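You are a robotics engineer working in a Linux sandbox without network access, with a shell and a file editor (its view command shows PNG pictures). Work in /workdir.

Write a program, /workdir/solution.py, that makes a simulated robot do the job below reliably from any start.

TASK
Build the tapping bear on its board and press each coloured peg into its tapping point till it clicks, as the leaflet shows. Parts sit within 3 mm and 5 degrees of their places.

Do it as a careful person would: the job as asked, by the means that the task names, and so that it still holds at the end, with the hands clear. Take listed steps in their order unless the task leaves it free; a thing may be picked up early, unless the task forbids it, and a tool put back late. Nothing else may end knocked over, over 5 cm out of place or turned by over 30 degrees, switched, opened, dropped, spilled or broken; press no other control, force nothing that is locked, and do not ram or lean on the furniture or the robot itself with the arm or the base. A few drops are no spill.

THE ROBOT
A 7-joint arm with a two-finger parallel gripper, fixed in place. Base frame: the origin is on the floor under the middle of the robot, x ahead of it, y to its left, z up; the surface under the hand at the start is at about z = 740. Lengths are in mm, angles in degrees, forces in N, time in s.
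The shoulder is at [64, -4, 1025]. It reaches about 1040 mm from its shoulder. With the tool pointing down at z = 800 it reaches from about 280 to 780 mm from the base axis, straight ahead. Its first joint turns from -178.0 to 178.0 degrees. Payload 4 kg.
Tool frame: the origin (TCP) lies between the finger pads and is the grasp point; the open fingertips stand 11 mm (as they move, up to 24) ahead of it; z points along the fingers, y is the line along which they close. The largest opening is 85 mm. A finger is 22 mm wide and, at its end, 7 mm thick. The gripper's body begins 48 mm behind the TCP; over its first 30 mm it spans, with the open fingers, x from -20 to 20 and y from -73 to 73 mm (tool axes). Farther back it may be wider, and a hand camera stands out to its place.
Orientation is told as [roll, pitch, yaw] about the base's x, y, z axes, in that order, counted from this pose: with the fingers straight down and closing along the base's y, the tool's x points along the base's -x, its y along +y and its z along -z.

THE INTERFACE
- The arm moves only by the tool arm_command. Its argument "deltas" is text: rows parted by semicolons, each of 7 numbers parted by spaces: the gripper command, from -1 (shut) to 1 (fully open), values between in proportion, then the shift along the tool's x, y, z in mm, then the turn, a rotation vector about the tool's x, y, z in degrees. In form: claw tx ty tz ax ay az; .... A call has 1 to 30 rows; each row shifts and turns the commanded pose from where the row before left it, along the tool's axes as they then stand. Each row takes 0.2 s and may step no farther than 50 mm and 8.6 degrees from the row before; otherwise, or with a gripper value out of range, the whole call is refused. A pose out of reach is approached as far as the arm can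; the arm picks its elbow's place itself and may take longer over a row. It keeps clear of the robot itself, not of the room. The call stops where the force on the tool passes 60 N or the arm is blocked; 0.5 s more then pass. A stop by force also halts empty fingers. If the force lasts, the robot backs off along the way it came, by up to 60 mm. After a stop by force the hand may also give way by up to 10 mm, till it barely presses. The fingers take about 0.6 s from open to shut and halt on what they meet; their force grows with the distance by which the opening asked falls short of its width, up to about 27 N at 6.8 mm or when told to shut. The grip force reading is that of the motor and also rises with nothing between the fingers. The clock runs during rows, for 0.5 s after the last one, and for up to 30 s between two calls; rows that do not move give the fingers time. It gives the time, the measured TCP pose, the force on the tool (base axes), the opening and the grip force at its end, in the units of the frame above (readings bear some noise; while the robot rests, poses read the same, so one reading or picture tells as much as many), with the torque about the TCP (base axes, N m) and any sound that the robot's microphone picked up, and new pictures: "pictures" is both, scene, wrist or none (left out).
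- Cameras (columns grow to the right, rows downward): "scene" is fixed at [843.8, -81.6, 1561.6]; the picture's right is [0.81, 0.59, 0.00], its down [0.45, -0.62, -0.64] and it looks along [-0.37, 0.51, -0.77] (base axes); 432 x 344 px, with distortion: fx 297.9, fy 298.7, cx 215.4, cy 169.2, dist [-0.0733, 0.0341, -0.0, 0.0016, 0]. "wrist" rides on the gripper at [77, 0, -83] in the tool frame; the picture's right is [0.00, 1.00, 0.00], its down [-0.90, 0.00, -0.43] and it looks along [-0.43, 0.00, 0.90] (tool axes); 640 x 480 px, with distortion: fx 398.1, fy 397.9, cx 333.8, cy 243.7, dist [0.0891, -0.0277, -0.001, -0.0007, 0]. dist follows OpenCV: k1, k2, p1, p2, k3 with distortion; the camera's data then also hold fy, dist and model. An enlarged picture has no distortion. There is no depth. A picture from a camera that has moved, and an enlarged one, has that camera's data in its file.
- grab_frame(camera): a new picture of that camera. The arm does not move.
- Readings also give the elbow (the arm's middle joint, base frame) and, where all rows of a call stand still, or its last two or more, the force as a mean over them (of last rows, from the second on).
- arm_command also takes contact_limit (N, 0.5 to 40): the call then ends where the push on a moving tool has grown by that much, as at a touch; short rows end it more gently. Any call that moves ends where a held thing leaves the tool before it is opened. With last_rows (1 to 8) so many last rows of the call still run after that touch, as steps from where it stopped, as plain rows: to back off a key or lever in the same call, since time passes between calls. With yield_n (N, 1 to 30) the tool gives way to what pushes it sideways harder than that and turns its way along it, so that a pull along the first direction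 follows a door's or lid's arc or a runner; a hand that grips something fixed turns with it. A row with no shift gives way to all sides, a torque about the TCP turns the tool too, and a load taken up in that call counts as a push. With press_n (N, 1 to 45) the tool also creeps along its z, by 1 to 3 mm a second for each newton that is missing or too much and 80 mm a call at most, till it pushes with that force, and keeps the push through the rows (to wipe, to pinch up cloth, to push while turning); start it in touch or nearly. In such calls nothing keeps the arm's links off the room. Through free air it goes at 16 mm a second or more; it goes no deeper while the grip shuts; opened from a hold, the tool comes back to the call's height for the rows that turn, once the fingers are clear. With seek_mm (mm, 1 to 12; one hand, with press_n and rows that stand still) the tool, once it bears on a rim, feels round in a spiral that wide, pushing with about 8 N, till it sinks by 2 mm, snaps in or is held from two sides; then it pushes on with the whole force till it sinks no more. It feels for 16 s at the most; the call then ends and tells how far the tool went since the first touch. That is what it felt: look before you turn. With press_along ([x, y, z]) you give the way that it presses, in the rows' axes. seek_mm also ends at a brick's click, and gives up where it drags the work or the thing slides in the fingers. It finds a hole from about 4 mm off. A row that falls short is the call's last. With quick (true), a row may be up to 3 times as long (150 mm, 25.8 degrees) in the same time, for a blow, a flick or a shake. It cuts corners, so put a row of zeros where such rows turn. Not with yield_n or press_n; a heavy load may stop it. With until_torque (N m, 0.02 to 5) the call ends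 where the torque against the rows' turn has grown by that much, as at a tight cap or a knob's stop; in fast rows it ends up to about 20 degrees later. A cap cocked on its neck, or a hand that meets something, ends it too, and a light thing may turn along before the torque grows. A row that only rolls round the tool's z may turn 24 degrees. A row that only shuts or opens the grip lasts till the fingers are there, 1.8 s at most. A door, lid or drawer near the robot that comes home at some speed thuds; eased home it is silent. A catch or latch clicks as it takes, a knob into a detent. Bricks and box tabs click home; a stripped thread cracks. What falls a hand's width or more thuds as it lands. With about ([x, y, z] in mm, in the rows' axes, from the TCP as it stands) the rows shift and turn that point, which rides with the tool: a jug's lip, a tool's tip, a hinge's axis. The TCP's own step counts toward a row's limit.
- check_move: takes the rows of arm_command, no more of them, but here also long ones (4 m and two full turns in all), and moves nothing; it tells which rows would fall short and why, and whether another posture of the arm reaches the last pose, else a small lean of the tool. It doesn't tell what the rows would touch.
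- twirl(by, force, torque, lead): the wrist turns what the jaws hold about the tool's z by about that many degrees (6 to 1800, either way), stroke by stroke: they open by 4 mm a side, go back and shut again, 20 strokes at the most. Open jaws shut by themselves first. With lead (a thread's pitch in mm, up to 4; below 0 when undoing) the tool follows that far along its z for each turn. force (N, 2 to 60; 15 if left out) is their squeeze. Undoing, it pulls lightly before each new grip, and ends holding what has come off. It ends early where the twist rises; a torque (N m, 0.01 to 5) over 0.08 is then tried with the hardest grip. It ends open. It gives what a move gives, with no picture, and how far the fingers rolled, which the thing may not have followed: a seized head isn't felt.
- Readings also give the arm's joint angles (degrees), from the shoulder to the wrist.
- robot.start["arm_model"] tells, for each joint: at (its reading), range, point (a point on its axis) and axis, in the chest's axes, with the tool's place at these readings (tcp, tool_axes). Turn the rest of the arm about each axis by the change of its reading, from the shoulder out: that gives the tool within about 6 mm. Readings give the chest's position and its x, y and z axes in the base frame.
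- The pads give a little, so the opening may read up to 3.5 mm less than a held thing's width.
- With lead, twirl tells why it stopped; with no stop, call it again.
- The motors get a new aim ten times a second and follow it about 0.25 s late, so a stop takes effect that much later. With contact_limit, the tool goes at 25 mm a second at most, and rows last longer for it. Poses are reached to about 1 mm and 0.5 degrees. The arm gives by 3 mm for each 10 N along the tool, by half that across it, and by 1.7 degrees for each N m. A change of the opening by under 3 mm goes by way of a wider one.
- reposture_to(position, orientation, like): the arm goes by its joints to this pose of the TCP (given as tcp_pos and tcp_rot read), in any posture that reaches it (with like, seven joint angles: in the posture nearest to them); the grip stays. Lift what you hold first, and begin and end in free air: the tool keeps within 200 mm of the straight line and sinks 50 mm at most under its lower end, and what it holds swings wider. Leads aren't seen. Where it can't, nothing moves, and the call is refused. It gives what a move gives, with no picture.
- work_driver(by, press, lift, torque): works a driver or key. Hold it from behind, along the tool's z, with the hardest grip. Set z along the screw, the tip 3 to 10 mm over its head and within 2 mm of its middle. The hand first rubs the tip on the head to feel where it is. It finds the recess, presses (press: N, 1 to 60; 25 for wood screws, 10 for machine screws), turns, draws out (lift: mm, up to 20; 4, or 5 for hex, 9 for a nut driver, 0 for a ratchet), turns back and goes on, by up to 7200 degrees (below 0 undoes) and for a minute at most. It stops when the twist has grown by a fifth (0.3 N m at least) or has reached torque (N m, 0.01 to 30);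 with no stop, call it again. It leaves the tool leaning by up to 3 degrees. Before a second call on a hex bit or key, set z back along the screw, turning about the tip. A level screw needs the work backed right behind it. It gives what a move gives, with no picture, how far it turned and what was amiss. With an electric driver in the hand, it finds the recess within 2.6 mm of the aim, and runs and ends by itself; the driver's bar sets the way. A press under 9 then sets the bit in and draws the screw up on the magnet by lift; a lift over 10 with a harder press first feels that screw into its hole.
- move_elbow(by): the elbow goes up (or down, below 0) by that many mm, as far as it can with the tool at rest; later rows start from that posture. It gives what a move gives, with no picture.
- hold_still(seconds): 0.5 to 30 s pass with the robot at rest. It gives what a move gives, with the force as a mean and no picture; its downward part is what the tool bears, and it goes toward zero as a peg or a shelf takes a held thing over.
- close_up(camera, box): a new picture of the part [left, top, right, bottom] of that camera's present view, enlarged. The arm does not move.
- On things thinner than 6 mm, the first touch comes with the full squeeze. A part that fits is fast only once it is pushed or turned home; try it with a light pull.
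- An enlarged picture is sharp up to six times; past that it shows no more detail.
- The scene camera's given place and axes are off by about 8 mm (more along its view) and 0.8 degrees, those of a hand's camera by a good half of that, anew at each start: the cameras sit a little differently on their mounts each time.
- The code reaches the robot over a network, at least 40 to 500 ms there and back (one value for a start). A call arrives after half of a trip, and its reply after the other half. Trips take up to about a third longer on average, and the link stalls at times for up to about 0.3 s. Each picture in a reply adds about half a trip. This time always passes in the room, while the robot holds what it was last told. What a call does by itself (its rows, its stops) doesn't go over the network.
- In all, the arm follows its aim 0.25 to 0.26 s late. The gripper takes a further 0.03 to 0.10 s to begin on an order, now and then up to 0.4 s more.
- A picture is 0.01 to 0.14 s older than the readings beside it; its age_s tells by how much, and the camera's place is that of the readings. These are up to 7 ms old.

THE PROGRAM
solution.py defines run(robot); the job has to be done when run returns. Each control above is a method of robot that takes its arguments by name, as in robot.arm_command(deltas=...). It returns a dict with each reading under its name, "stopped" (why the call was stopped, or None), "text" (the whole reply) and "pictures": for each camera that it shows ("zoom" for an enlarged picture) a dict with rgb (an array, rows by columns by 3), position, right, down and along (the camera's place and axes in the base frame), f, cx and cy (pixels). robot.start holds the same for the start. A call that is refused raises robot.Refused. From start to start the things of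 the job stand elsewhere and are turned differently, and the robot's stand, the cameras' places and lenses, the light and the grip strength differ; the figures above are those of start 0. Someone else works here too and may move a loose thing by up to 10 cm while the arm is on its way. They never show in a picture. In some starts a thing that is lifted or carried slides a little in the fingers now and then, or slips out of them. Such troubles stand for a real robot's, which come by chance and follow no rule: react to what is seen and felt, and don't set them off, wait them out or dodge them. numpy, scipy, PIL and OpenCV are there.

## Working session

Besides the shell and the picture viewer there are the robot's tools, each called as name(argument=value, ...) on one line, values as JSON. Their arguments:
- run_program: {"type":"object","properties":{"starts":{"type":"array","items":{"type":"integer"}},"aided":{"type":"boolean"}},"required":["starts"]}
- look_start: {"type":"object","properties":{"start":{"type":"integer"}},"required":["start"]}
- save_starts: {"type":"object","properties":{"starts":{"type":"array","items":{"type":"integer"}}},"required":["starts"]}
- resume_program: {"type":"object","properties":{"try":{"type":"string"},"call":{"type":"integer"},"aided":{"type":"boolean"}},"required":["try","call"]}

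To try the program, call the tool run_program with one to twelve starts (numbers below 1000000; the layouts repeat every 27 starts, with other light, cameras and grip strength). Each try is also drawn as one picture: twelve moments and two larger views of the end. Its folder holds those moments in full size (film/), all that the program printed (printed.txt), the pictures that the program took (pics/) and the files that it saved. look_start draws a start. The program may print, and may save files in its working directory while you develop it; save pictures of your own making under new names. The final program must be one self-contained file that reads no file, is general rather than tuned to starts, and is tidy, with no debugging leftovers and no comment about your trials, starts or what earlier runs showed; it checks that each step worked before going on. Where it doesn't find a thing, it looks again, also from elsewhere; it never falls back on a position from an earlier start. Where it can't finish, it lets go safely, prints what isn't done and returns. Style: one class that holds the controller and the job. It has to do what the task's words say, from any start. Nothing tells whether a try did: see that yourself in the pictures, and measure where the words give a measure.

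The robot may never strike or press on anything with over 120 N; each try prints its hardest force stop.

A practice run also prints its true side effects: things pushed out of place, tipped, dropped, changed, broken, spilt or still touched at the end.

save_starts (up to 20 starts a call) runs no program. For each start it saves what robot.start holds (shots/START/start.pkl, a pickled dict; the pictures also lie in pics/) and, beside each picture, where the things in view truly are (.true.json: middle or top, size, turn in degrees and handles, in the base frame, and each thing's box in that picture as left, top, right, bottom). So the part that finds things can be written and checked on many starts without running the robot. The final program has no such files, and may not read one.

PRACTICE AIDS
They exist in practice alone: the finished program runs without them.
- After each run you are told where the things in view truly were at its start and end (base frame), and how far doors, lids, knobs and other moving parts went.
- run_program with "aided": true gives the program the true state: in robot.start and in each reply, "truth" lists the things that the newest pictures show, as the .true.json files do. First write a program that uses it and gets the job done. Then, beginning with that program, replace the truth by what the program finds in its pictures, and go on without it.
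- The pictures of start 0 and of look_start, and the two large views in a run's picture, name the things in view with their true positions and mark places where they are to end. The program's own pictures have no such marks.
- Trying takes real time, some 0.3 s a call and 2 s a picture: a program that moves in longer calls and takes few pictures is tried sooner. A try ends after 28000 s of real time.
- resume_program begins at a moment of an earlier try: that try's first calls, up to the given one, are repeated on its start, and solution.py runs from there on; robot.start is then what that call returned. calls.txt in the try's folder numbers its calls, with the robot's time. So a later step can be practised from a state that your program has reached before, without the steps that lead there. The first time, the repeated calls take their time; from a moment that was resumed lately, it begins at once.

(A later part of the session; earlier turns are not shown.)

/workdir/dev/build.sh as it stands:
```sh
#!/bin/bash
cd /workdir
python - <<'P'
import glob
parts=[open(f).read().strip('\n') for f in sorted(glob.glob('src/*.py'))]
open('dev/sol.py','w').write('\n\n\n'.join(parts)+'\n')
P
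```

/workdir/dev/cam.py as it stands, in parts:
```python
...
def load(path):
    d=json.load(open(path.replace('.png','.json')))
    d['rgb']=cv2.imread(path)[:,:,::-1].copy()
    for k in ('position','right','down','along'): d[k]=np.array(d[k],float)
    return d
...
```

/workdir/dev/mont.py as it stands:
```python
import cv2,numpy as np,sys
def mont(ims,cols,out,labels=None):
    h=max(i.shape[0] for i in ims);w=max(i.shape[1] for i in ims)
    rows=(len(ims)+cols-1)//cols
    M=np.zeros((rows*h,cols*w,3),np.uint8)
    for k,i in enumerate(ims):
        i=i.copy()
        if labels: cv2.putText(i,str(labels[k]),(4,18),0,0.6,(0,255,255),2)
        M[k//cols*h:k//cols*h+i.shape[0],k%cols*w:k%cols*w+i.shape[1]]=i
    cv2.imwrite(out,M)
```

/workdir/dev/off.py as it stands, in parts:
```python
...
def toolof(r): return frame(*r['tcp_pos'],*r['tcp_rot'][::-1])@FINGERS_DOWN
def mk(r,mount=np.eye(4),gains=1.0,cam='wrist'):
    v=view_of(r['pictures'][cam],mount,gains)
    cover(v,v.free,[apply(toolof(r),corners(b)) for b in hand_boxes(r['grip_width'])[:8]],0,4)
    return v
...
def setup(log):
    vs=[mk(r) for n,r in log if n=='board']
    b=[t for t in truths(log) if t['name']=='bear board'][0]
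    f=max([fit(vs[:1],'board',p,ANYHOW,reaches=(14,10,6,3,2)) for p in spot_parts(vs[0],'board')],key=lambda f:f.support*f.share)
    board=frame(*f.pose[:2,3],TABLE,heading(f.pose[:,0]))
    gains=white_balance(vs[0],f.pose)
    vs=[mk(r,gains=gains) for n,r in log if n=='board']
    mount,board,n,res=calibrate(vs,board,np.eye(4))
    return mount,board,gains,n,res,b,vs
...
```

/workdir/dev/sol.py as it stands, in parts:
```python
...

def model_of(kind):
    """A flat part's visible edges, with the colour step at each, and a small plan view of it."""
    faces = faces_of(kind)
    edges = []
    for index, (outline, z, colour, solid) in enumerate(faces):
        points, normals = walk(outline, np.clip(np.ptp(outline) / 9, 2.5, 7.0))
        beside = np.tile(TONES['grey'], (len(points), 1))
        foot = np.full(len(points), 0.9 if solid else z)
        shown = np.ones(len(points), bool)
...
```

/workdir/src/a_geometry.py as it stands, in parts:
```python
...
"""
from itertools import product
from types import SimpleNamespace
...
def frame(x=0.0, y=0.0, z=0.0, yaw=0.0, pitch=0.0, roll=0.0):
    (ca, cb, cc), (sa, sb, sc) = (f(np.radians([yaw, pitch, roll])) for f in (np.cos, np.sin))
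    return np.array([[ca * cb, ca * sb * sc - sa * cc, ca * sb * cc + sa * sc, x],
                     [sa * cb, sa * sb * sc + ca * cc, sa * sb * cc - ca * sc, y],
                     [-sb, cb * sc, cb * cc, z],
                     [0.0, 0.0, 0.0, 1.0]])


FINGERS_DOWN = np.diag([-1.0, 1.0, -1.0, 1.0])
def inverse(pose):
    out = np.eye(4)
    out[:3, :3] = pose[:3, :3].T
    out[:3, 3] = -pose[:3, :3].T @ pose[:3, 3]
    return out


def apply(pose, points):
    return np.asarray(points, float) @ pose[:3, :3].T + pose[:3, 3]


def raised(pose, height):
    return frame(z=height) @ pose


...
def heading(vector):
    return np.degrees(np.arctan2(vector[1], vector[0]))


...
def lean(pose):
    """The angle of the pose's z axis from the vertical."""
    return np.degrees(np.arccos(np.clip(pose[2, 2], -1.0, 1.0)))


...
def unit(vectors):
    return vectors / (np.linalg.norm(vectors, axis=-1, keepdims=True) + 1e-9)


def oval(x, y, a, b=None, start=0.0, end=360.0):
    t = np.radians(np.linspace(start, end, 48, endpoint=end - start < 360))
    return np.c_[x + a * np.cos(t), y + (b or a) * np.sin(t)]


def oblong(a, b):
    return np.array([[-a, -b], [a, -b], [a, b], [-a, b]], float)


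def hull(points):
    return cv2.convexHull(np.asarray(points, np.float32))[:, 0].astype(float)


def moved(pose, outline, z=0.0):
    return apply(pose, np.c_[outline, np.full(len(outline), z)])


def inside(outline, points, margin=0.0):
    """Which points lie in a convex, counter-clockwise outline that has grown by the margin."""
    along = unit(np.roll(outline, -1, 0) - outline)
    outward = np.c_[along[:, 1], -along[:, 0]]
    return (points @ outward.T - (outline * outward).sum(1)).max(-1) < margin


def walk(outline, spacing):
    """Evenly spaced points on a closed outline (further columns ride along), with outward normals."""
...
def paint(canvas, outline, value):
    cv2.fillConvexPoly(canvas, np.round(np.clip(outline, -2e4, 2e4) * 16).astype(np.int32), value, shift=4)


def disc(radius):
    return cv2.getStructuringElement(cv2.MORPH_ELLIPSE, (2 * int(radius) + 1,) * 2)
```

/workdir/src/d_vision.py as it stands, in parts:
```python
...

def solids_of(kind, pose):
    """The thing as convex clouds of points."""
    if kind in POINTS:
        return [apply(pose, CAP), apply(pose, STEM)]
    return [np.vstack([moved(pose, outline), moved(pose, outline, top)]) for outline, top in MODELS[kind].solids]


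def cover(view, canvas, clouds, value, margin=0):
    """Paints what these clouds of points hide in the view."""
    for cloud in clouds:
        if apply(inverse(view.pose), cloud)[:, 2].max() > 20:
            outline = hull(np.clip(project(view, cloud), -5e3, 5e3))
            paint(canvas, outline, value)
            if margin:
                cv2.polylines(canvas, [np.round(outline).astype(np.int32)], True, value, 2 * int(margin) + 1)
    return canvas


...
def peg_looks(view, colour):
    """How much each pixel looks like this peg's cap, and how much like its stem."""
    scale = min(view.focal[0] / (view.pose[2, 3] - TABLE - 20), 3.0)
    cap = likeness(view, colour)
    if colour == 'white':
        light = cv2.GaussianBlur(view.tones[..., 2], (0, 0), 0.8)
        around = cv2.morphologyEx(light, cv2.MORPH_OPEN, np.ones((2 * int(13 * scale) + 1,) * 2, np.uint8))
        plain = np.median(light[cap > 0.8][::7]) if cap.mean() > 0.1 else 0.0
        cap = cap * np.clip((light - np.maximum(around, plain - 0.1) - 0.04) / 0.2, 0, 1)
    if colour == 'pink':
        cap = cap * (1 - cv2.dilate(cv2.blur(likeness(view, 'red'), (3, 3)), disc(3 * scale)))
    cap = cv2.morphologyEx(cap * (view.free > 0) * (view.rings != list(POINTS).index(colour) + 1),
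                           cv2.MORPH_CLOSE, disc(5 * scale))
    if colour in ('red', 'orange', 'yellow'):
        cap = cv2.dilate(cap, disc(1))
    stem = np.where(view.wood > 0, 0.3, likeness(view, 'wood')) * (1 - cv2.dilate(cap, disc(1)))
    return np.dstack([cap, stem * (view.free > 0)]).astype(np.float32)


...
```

View /workdir/dev/m1.png

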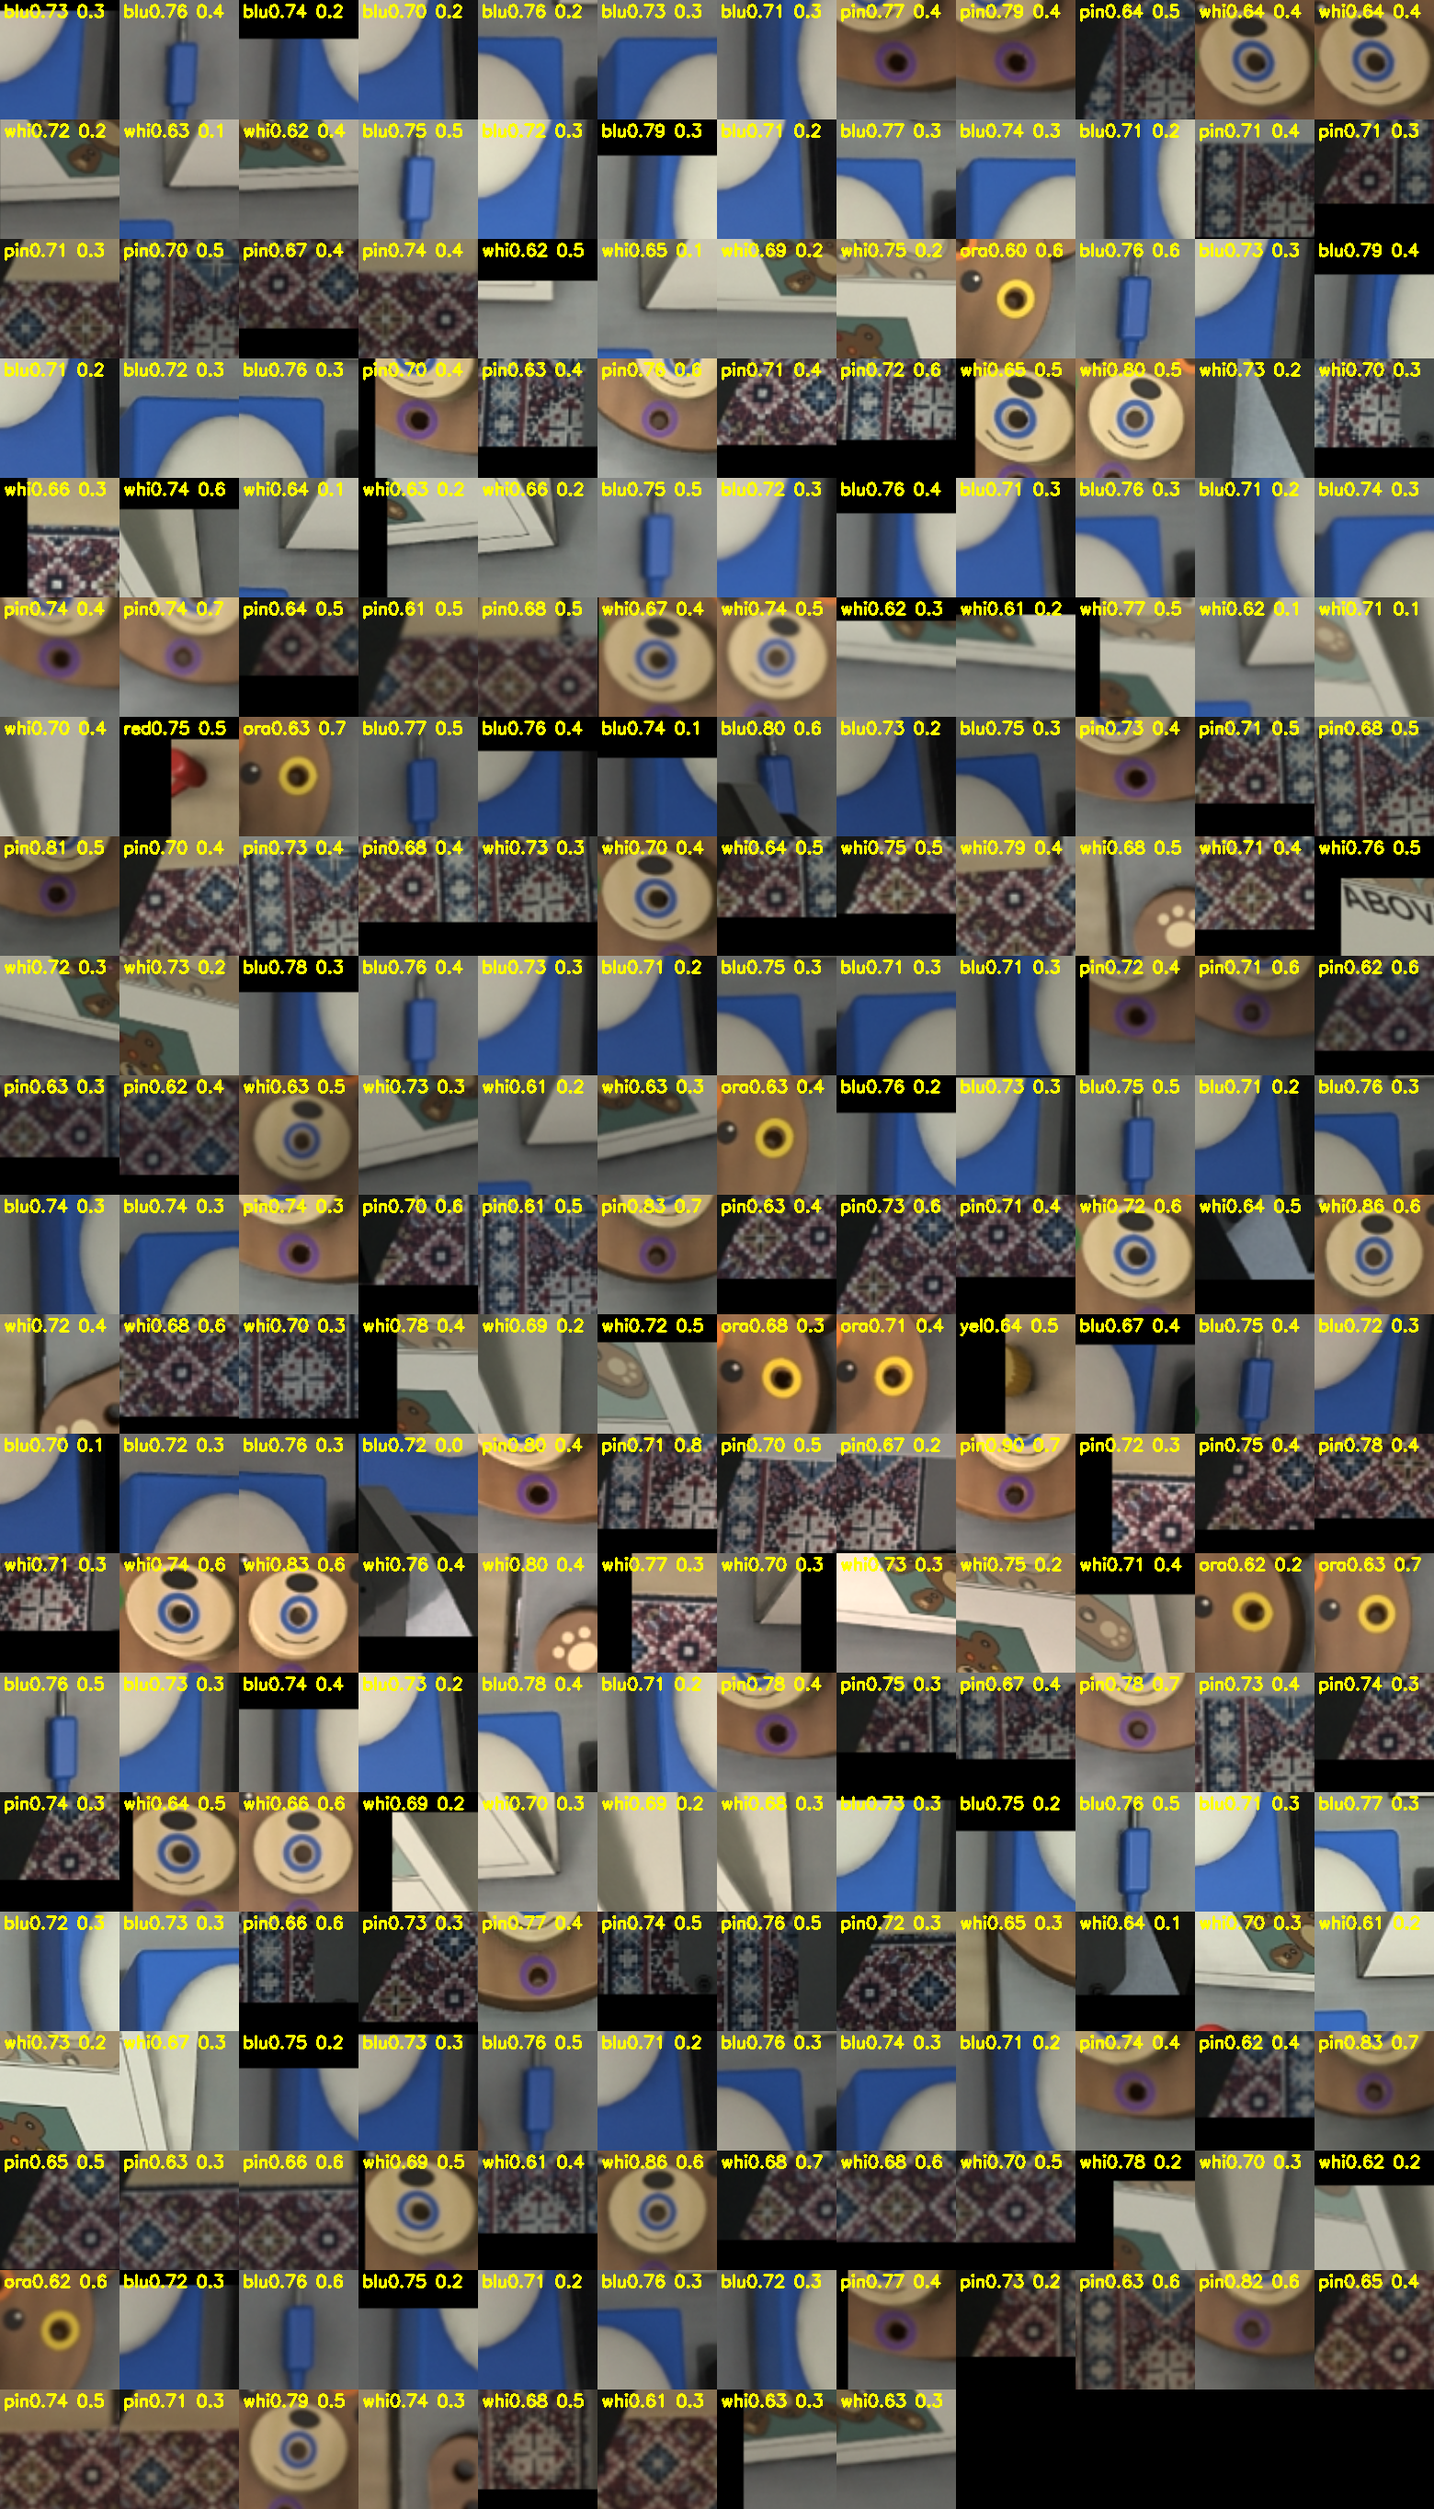

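```bash
cd /workdir && cat > src/b_kit.py <<'E'
# ---------------------------------------------------------------------------------------------
# The kit. A flat part is a stack of convex faces (outline, height, colour, is it a raised solid).
# ---------------------------------------------------------------------------------------------

PAINT = dict(grey=(115, 115, 112), brown=(130, 92, 66), cream=(190, 160, 110), teal=(112, 146, 136),
             shade=(85, 115, 106), hole=(45, 32, 24), black=(48, 48, 45), red=(140, 44, 42),
             orange=(195, 100, 42), yellow=(195, 160, 45), green=(46, 92, 48), blue=(50, 78, 140),
             purple=(84, 54, 110), pink=(182, 108, 120), white=(185, 180, 170))
TABLE = 740.0
BOARD_TOP, PART_TOP, KNOB_TOP = 14.0, 16.0, 28.0

# A peg's origin is the middle of its cap, and its z axis points from the stem to the cap.
PEG_RADIUS, CAP_HALF, STEM_RADIUS, PEG_FOOT = 7.4, 10.0, 4.2, 20.0
CAP, STEM = (np.vstack([np.c_[oval(0, 0, radius), np.full(48, z)] for radius, z in profile]) for profile in (
    [(PEG_RADIUS, -CAP_HALF), (PEG_RADIUS, CAP_HALF - 3.0), (6.8, CAP_HALF - 1.0), (4.8, CAP_HALF)],
    [(STEM_RADIUS - 0.7, -PEG_FOOT), (STEM_RADIUS, 1.0 - PEG_FOOT), (STEM_RADIUS, -CAP_HALF)]))

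# The places on the board and the tapping points in their parts, both in the leaflet's order.
PLACES = [('body', frame(0.2, -56.7, BOARD_TOP)), ('head', frame(0.0, 74.85, BOARD_TOP)),
          ('arm', frame(92.45, -30.05, BOARD_TOP, -24.9)), ('arm', frame(-92.55, -30.05, BOARD_TOP, 204.9)),
          ('leg', frame(79.85, -115.7, BOARD_TOP, -34.6)), ('leg', frame(-79.95, -115.7, BOARD_TOP, 214.6))]
POINTS = dict(red=('head', (-0.05, 42.9, PART_TOP)), orange=('head', (17.1, 14.6, PART_TOP)),
              yellow=('head', (54.5, -2.6, PART_TOP)), green=('head', (-42.45, -20.8, PART_TOP)),
              purple=('head', (0.0, -57.55, PART_TOP)), blue=('head', (0.0, -27.8, KNOB_TOP)),
              pink=('body', (-20.15, 44.55, PART_TOP)), white=('body', (42.6, 5.35, PART_TOP)))
STEPS = PLACES + [(colour, dict(PLACES)[part] @ frame(x, y, z + CAP_HALF))
                  for colour, (part, (x, y, z)) in POINTS.items()]
HOLES = dict(body=[(17.7, 43.6), (-0.5, -49.7)], head=[(58.4, 45.95), (-58.4, 45.95)],
             arm=[(-24.0, 0.0), (2.15, 0.0)], leg=[(-21.9, 0.0), (-0.8, 0.0)],
             block=list(product((-54.0, -18.0, 18.0, 54.0), (-19.7, 19.7))))
KNOBS = dict(body=(0.0, -7.1, 25.9, 29.9), head=(0.0, -25.75, 23.8, 20.8))


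def tone(rgb):
    """Colours as log chroma (two channels) and log brightness: light and shade only shift the last."""
    logs = np.log(np.asarray(rgb, np.float32) + 8)
    return logs @ np.array([[1, 0, 0.2], [-1, -1, 0.2], [0, 1, 0.2]], np.float32)


TONES = {name: tone(rgb) for name, rgb in PAINT.items()}


def faces_of(kind, mounted=False):
    """The faces of a part, named by its kind, or of the board, named by the tuple of the steps done on it."""
    def holes(z, radius=5.4):
        return [(oval(x, y, radius), z, 'hole', False) for x, y in HOLES[kind] if not mounted]

    def rings(z):
        return [(oval(x, y, radius), z, colour, False)
                for name, (part, (x, y, height)) in POINTS.items() if (part, height) == (kind, z)
                for radius, colour in ((9.25, name), (5.7, 'hole' if z == PART_TOP else 'cream'))]

    def paw(x):
        return [(outline, PART_TOP, 'cream', False) for outline in
                (oval(x, 0, 6.65, 8.2), oval(x + 12.05, 0, 2.9), oval(x + 9, 8.1, 2.9), oval(x + 9, -8.1, 2.9))]

    if kind == 'body':
        return ([(oval(0, 6.6, 55.2, 68.0, 126.5, 413.5), 15.1, 'brown', True)] + holes(15.3) + rings(PART_TOP)
                + [(oval(*KNOBS[kind]), 27.1, 'cream', True)])
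    if kind == 'head':
        return ([(oval(x, y, 22.9), 12.6, 'brown', True) for x, y in HOLES[kind]] + holes(12.6)
                + [(oval(0, -6.3, 72.2, 62.3), 15.1, 'brown', True)] + rings(PART_TOP)
                + [(oval(x, -1.6, 5.5), PART_TOP, 'black', False) for x in (-30.35, 30.35)]
                + [(oval(*KNOBS[kind]), 27.1, 'cream', True)] + rings(KNOB_TOP)
                + [(oval(0, -12.7, 8.0, 4.65), KNOB_TOP, 'black', False)])
    if kind == 'arm':
        return [(hull([*oval(-22, 0, 18), *oval(22, 0, 18)]), 15.1, 'brown', True)] + holes(15.3) + paw(20.35)
    if kind == 'leg':
        return ([(hull([*oval(-21.7, 0, 18.1), *oval(17.5, 0, 22.6, 24.7)]), 15.1, 'brown', True)]
                + holes(15.3) + paw(17.85))
    if kind == 'block':
        return [(oblong(70, 35), PART_TOP, 'cream', True)] + holes(15.3, 4.7)
    if kind in POINTS:
        return [(oval(0, 0, PEG_RADIUS), CAP_HALF - 0.9, kind, True)]
    faces = [(oblong(138, 158), BOARD_TOP, 'teal', True)]
    for step, (part, place) in enumerate(PLACES):
        if step not in kind:
            faces += [(moved(place, outline)[:, :2], BOARD_TOP, 'shade', False)
                      for outline, z, _, solid in faces_of(part) if solid and z < PART_TOP]
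            faces += [(oval(x, y, 4.8), 27.1, 'cream', True) for x, y, _ in moved(place, HOLES[part])]
    return faces + [(moved(STEPS[step][1], outline)[:, :2], z + STEPS[step][1][2, 3], colour, solid)
                    for step in kind for outline, z, colour, solid in faces_of(STEPS[step][0], True)]


@cache
def model_of(kind):
    """A flat thing's visible edges, with the colour step at each, its solids and a small plan view of it."""
    faces = faces_of(kind)
    edges = []
    for index, (outline, z, colour, solid) in enumerate(faces):
        points, normals = walk(outline, np.clip(np.ptp(outline, axis=0).max() / 9, 2.5, 7.0))
        beside = np.tile(TONES['grey'], (len(points), 1))
        foot = np.full(len(points), 0.9 if solid else z)
        bare = np.ones(len(points), bool)
        for other, (sheet, height, other_colour, _) in enumerate(faces):
            if other < index:
                around = inside(sheet, points + normals * 0.7)
                beside[around] = TONES[other_colour]
                foot[around] = height + 0.9 if solid else z
            elif other > index:
                bare &= ~inside(sheet, points, 0.7)
        step = TONES[colour] - beside
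        bare &= np.linalg.norm(step, axis=1) > 0.05
        edges.append(np.c_[points, 0 * foot + z, normals, 0 * foot, step, foot][bare])
    edges = np.vstack(edges)
    cell = 6.0 if isinstance(kind, tuple) else 3.0
    cells = np.ceil(np.abs(edges[:, :2]).max(0) / cell).astype(int) + 2
    plan = np.tile(TONES['grey'], (cells[1] * 8, cells[0] * 8, 1))
    for outline, _, colour, _ in faces:
        paint(plan, (outline / cell + cells) * 4 - 0.5, TONES[colour].tolist())
    solids = [np.vstack([moved(np.eye(4), outline, height) for height in (0.0, np.ceil(z))])
              for outline, z, _, solid in faces if solid]
    return SimpleNamespace(points=edges[:, :3], normals=edges[:, 3:6], steps=edges[:, 6:9], feet=edges[:, 9],
                           solids=solids, top=np.ceil(faces[0][1]), radius=np.linalg.norm(edges[:, :2], axis=1).max(),
                           cell=cell, plan=cv2.resize(plan, None, fx=0.25, fy=0.25, interpolation=cv2.INTER_AREA))


def solids_of(kind, pose):
    """The thing as convex clouds of points."""
    return [apply(pose, cloud) for cloud in ((CAP, STEM) if kind in POINTS else model_of(kind).solids)]
E
cat > src/c_hand.py <<'E'
# ---------------------------------------------------------------------------------------------
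# The hand and the arm: what they can reach, what they would touch, and how they can hold a thing.
# ---------------------------------------------------------------------------------------------

SHOULDER = np.array([60.0, 0.0, 1025.0])
UPPER_ARM, FOREARM, WRIST_TO_TOOL = 420.7, 314.4, 309.5
CAMERA = np.array([77.0, 0.0, -83.0])
WIDE_OPEN = 85.0
MARGINS = (1, 4, 10)
MAP_HALF = 750


def fingertip(width):
    """How far the fingertips stand ahead of the tool point at this opening."""
    return np.sqrt(57.5 ** 2 - (width / 2 - 5.5) ** 2) - 33.2


def finger_boxes(width):
    """The fingers as boxes in the tool frame, each as its ranges along x, y and z."""
    tip, pad = fingertip(width), width / 2
    finger = [((-11, 11), (pad, pad + 7), (tip - 38, tip)), ((-7.5, 7.5), (pad, pad + 14), (tip - 38, tip - 5.5)),
              ((-19, 19), (pad, pad + 17), (-60, tip - 37)), ((-14, 14), (pad, pad + 34), (-60, tip - 43))]
    return finger + [(x, (-y[1], -y[0]), z) for x, y, z in finger]


PALM_BOXES = [((-23, 23), (-78, 78), (-103, -44)), ((-48, 48), (-48, 48), (-330, -100)),
              ((-62, -28), (-23, 23), (-123, -82)), ((62, 103), (-19, 19), (-119, -81)),
              ((0, 82), (-50, 50), (-172, -134))]


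def corners(box):
    return np.array(list(product(*box)), float)


@cache
def hand_points(width):
    """Points all over the hand's skin; they lie closest on the fingertips."""
    clouds = []
    for box in finger_boxes(width) + PALM_BOXES:
        spacing = (5, 5, 8) if box[2][1] > 0 else (14, 14, 25)
        grid = corners([np.linspace(low, high, int((high - low) / step) + 2) for (low, high), step in zip(box, spacing)])
        clouds.append(grid[np.isclose(grid[..., None], np.array(box)).any((1, 2))])
    return np.vstack(clouds).astype(np.float32)


def posture(tools):
    """With the elbow up: the wrist's distance from the shoulder, its bend, and its twist."""
    ahead = tools[..., :3, 2]
    wrist = tools[..., :3, 3] - WRIST_TO_TOOL * ahead - SHOULDER
    reach = np.linalg.norm(wrist, axis=-1, keepdims=True)
    side = unit(np.cross([0, 0, 1.0], wrist))
    along = (UPPER_ARM ** 2 - FOREARM ** 2 + reach ** 2) / (2 * reach)
    elbow = unit(wrist) * along + np.cross(unit(wrist), side) * np.sqrt(np.maximum(UPPER_ARM ** 2 - along ** 2, 0))
    forearm = unit(wrist - elbow)
    hinge = unit(np.cross(forearm, ahead))
    bend = np.degrees(np.arccos(np.clip((forearm * ahead).sum(-1), -1, 1)))
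    twist = np.degrees(np.arctan2((hinge * tools[..., :3, 0]).sum(-1), -(hinge * tools[..., :3, 1]).sum(-1)))
    return reach[..., 0], np.where((hinge * side).sum(-1) > 0.2, bend, -bend), twist


def strain(tools, slack=0.0):
    """What these tool poses cost the arm; it is endless for those that it cannot take."""
    reach, bend, twist = posture(tools)
    tilt = np.degrees(np.arccos(np.clip(-tools[..., 2, 2], -1, 1)))
    cost = (np.maximum(reach - 690, 0) / 12 + np.maximum(30 - bend, 0) / 5 + np.maximum(bend - 95, 0) / 5
            + np.maximum(np.abs(twist) - 110, 0) / 12 + np.abs(twist) / 150)
    able = ((reach < 722 + slack) & (reach > 300) & (bend > 15 - slack) & (bend < 108 + slack)
            & (np.abs(twist) < 152 + slack) & (tilt < 56 + slack))
    return np.where(able, cost, np.inf)


def relief_of(clouds, middle):
    """The heights of these solids over the table, in 1 mm cells, grown sideways by each margin."""
    corner = middle[:2] - MAP_HALF
    heights = np.zeros((2 * MAP_HALF,) * 2, np.uint8)
    for cloud in sorted(clouds, key=lambda cloud: cloud[:, 2].max()):
        paint(heights, hull(cloud[:, :2]) - corner, int(np.clip(round(cloud[:, 2].max() - TABLE), 0, 255)))
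    return SimpleNamespace(corner=corner, heights=[heights] + [cv2.dilate(heights, disc(m)) for m in MARGINS])


def headroom(relief, poses, points):
    """How far the points, carried by each pose, stay over the relief: one row for each of its margins."""
    room = np.empty((len(relief.heights), len(poses)))
    shifted = (frame(*(0.5 - relief.corner), -TABLE) @ poses).astype(np.float32)
    for start in range(0, len(poses), 200):
        batch = shifted[start:start + 200]
        x, y, z = np.moveaxis(batch[:, :3, :3] @ points.T.astype(np.float32) + batch[:, :3, 3:], 1, 0)
        cells = np.clip(y, 0, 2 * MAP_HALF - 1).astype(int) * 2 * MAP_HALF + np.clip(x, 0, 2 * MAP_HALF - 1).astype(int)
        room[:, start:start + 200] = [(z - heights.take(cells)).min(1) for heights in relief.heights]
    return room


def toll(relief, tools, opening, hover=45.0):
    """What it costs to come straight down to each of these tool poses with this opening."""
    cost = np.maximum(strain(tools), strain(raised(tools, hover)))
    able = np.isfinite(cost)
    tight = headroom(relief, tools[able], hand_points(round(opening))) < 0.6
    cost[able] += np.where(tight[1], np.inf, 4.0 * tight[2] + 1.0 * tight[3])
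    return cost


def grip_at(contact, pitch, depth, width, aside=0.0):
    """The tool pose whose pads cover a contact frame's origin, with their lowest corner `depth` under it."""
    sine, cosine = abs(np.sin(np.radians(pitch))), np.cos(np.radians(pitch))
    across = np.clip(aside - 0.15 * pitch, -7, 7)
    behind = (depth - (11 + np.sign(pitch) * across) * sine) / cosine
    return contact @ frame(pitch=pitch) @ FINGERS_DOWN @ frame(-across, 0, behind - fingertip(width))


def grips_of(kind, pose):
    """The ways to take a thing that lies so: its pose in the tool frame, its width there, and a cost."""
    grips = []

    def add(contact, pitches, depth, width, cost, aside=0.0):
        for pitch in pitches:
            tool = grip_at(contact, pitch, depth, width, aside)
            grips.append(SimpleNamespace(kind=kind, pose=inverse(tool) @ pose, width=width,
                                         cost=cost + (pitch / 15) ** 2 + 0.3 * (pitch < 0)))

    pitches = (0, 8, -8, 16, -16, 24, -24, 32, -32, 40, 48)
    if kind in KNOBS:
        x, y, a, b = KNOBS[kind]
        for yaw in range(0, 360, 15):
            sine, cosine = np.sin(np.radians(yaw)), np.cos(np.radians(yaw))
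            add(pose @ frame(x, y, 23.0, yaw), pitches, 5.4, 2 * np.hypot(a * sine, b * cosine),
                abs(y * sine) / 6 + abs(sine * cosine))
    elif kind not in POINTS:
        spots = [(x, 36.0, abs(x) / 15) for x in (0, 10, 20, -10, -20)] if kind == 'arm' else [(17.5, 49.4, 0.0)]
        for (x, width, cost), yaw in product(spots, (0, 180)):
            add(pose @ frame(x, 0, 10.0, yaw), pitches, 6.5, width, cost)
            add(pose @ frame(x, 0, 14.0, yaw), (0,), 2.7, width, cost + 4)
    elif 45 < lean(pose) < 135:
        for turn, pitch in product((0, 180), (0, 20, 35, 45, 55)):
            add(frame(*pose[:3, 3], heading(pose[:, 2]) + turn), (-pitch if turn else pitch, ), 6.0, 2 * PEG_RADIUS, 0.0)
    elif lean(pose) < 45:
        for yaw, aside in product(range(0, 360, 15), (0, 5, -5)):
            add(frame(*pose[:2, 3], pose[2, 3] + 3, yaw), (0, ) if aside else pitches, 6.0, 2 * PEG_RADIUS, abs(aside) / 3, aside)
    else:
        for yaw in range(0, 360, 15):
            add(frame(*pose[:3, 3], yaw), (35, 45, 55, -35, -45), 6.0, 2 * PEG_RADIUS, 0.0)
    return grips
E
python - <<'E'
s=open('/workdir/src/a_geometry.py').read()
s=s.replace("from itertools","from functools import cache\nfrom itertools")
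open('/workdir/src/a_geometry.py','w').write(s)
s=open('/workdir/src/d_vision.py').read()
old=s[s.index('def solids_of('):s.index('def cover(')]
s=s.replace(old,'').replace('MODELS[kind]','model_of(kind)').replace("'board'","()")
s=s.replace("(view.rings != list(POINTS).index(colour) + 1)","(view.rings == 0)")
open('/workdir/src/d_vision.py','w').write(s)
E
sed -i "s/'board',p/(),p/; s/vs\[0\],'board')/vs[0],())/; s/hand_boxes(r\['grip_width'\])\[:8\]/finger_boxes(r['grip_width'])/" dev/off.py; dev/build.sh
cat > dev/t9.py <<'E'
from off import *
for d in sorted(glob.glob('runs/007_*'))[1:4]:
    log=pickle.load(open(d+'/log.pkl','rb'))[1]
    for n,r in log:
        q=r['joint angles'];print(np.array(posture(toolof(r))),q[2],q[5],q[6])
print(len(hand_points(20)))
for p in (0,30,-30):
    t=grip_at(np.eye(4),p,6,15);c=apply(t,corners(finger_boxes(15)[0]));print(p,c[c[:,2].argmin()],inverse(t)[:3,3],t[:3,2],apply(t,CAMERA))
E
python dev/t9.py
```

```text
[477.16  50.95 132.05] -10.3 51.2 128.0
[546.63  56.06  45.36] 11.1 56.3 51.7
[486.71  43.83 -99.64] 50.7 51.9 -68.0
[477.83  45.21  -4.43] 30.9 45.8 6.3
[575.07  59.86 -47.81] 13.4 58.8 -41.9
[569.56  58.75  41.2 ] 19.1 61.2 48.9
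[577.88  40.13  47.16] 13.0 43.3 55.0
[505.77  21.65  -7.97] 26.1 23.4 19.0
[513.15  53.86 143.81] -39.4 56.9 124.3
[585.52  60.59  54.32] -14.3 61.1 46.8
[532.91  48.95 -89.86] 23.0 50.9 -75.8
[514.63  47.61   9.99] -1.5 47.6 9.6
[563.39  56.08 -36.2 ] 0.3 56.0 -35.9
[639.69  67.74  43.47] 1.2 67.9 44.1
[651.57  51.59  45.28] -2.4 51.2 44.3
[546.99  25.98  13.34] 6.0 26.5 19.5
[593.5   63.14 108.21] -41.5 69.7 88.7
[657.43  71.68  25.44] -20.1 73.2 16.9
[ 590.     56.15 -125.38] 15.2 56.4 -116.6
[583.33  56.59 -33.86] -6.0 57.1 -36.4
[735.06  98.18 -45.32] -1.8 98.0 -45.3
[555.34  53.15   9.15] -5.5 53.2 7.1
[571.71  32.91  11.2 ] -5.3 32.8 6.9
[613.24  38.2  -40.21] 14.6 36.3 -29.9
1358
0 [11.   7.5 -6. ] [ 0.    0.   18.27] [ 0.  0. -1.] [-77.     0.   101.27]
30 [ 4.04  7.5  -6.  ] [-4.5   0.   21.09] [-0.5   0.   -0.87] [-18.54   0.   130.89]
-30 [-4.04  7.5  -6.  ] [ 4.5   0.   21.09] [ 0.5   0.   -0.87] [-114.83    0.     53.89]
```

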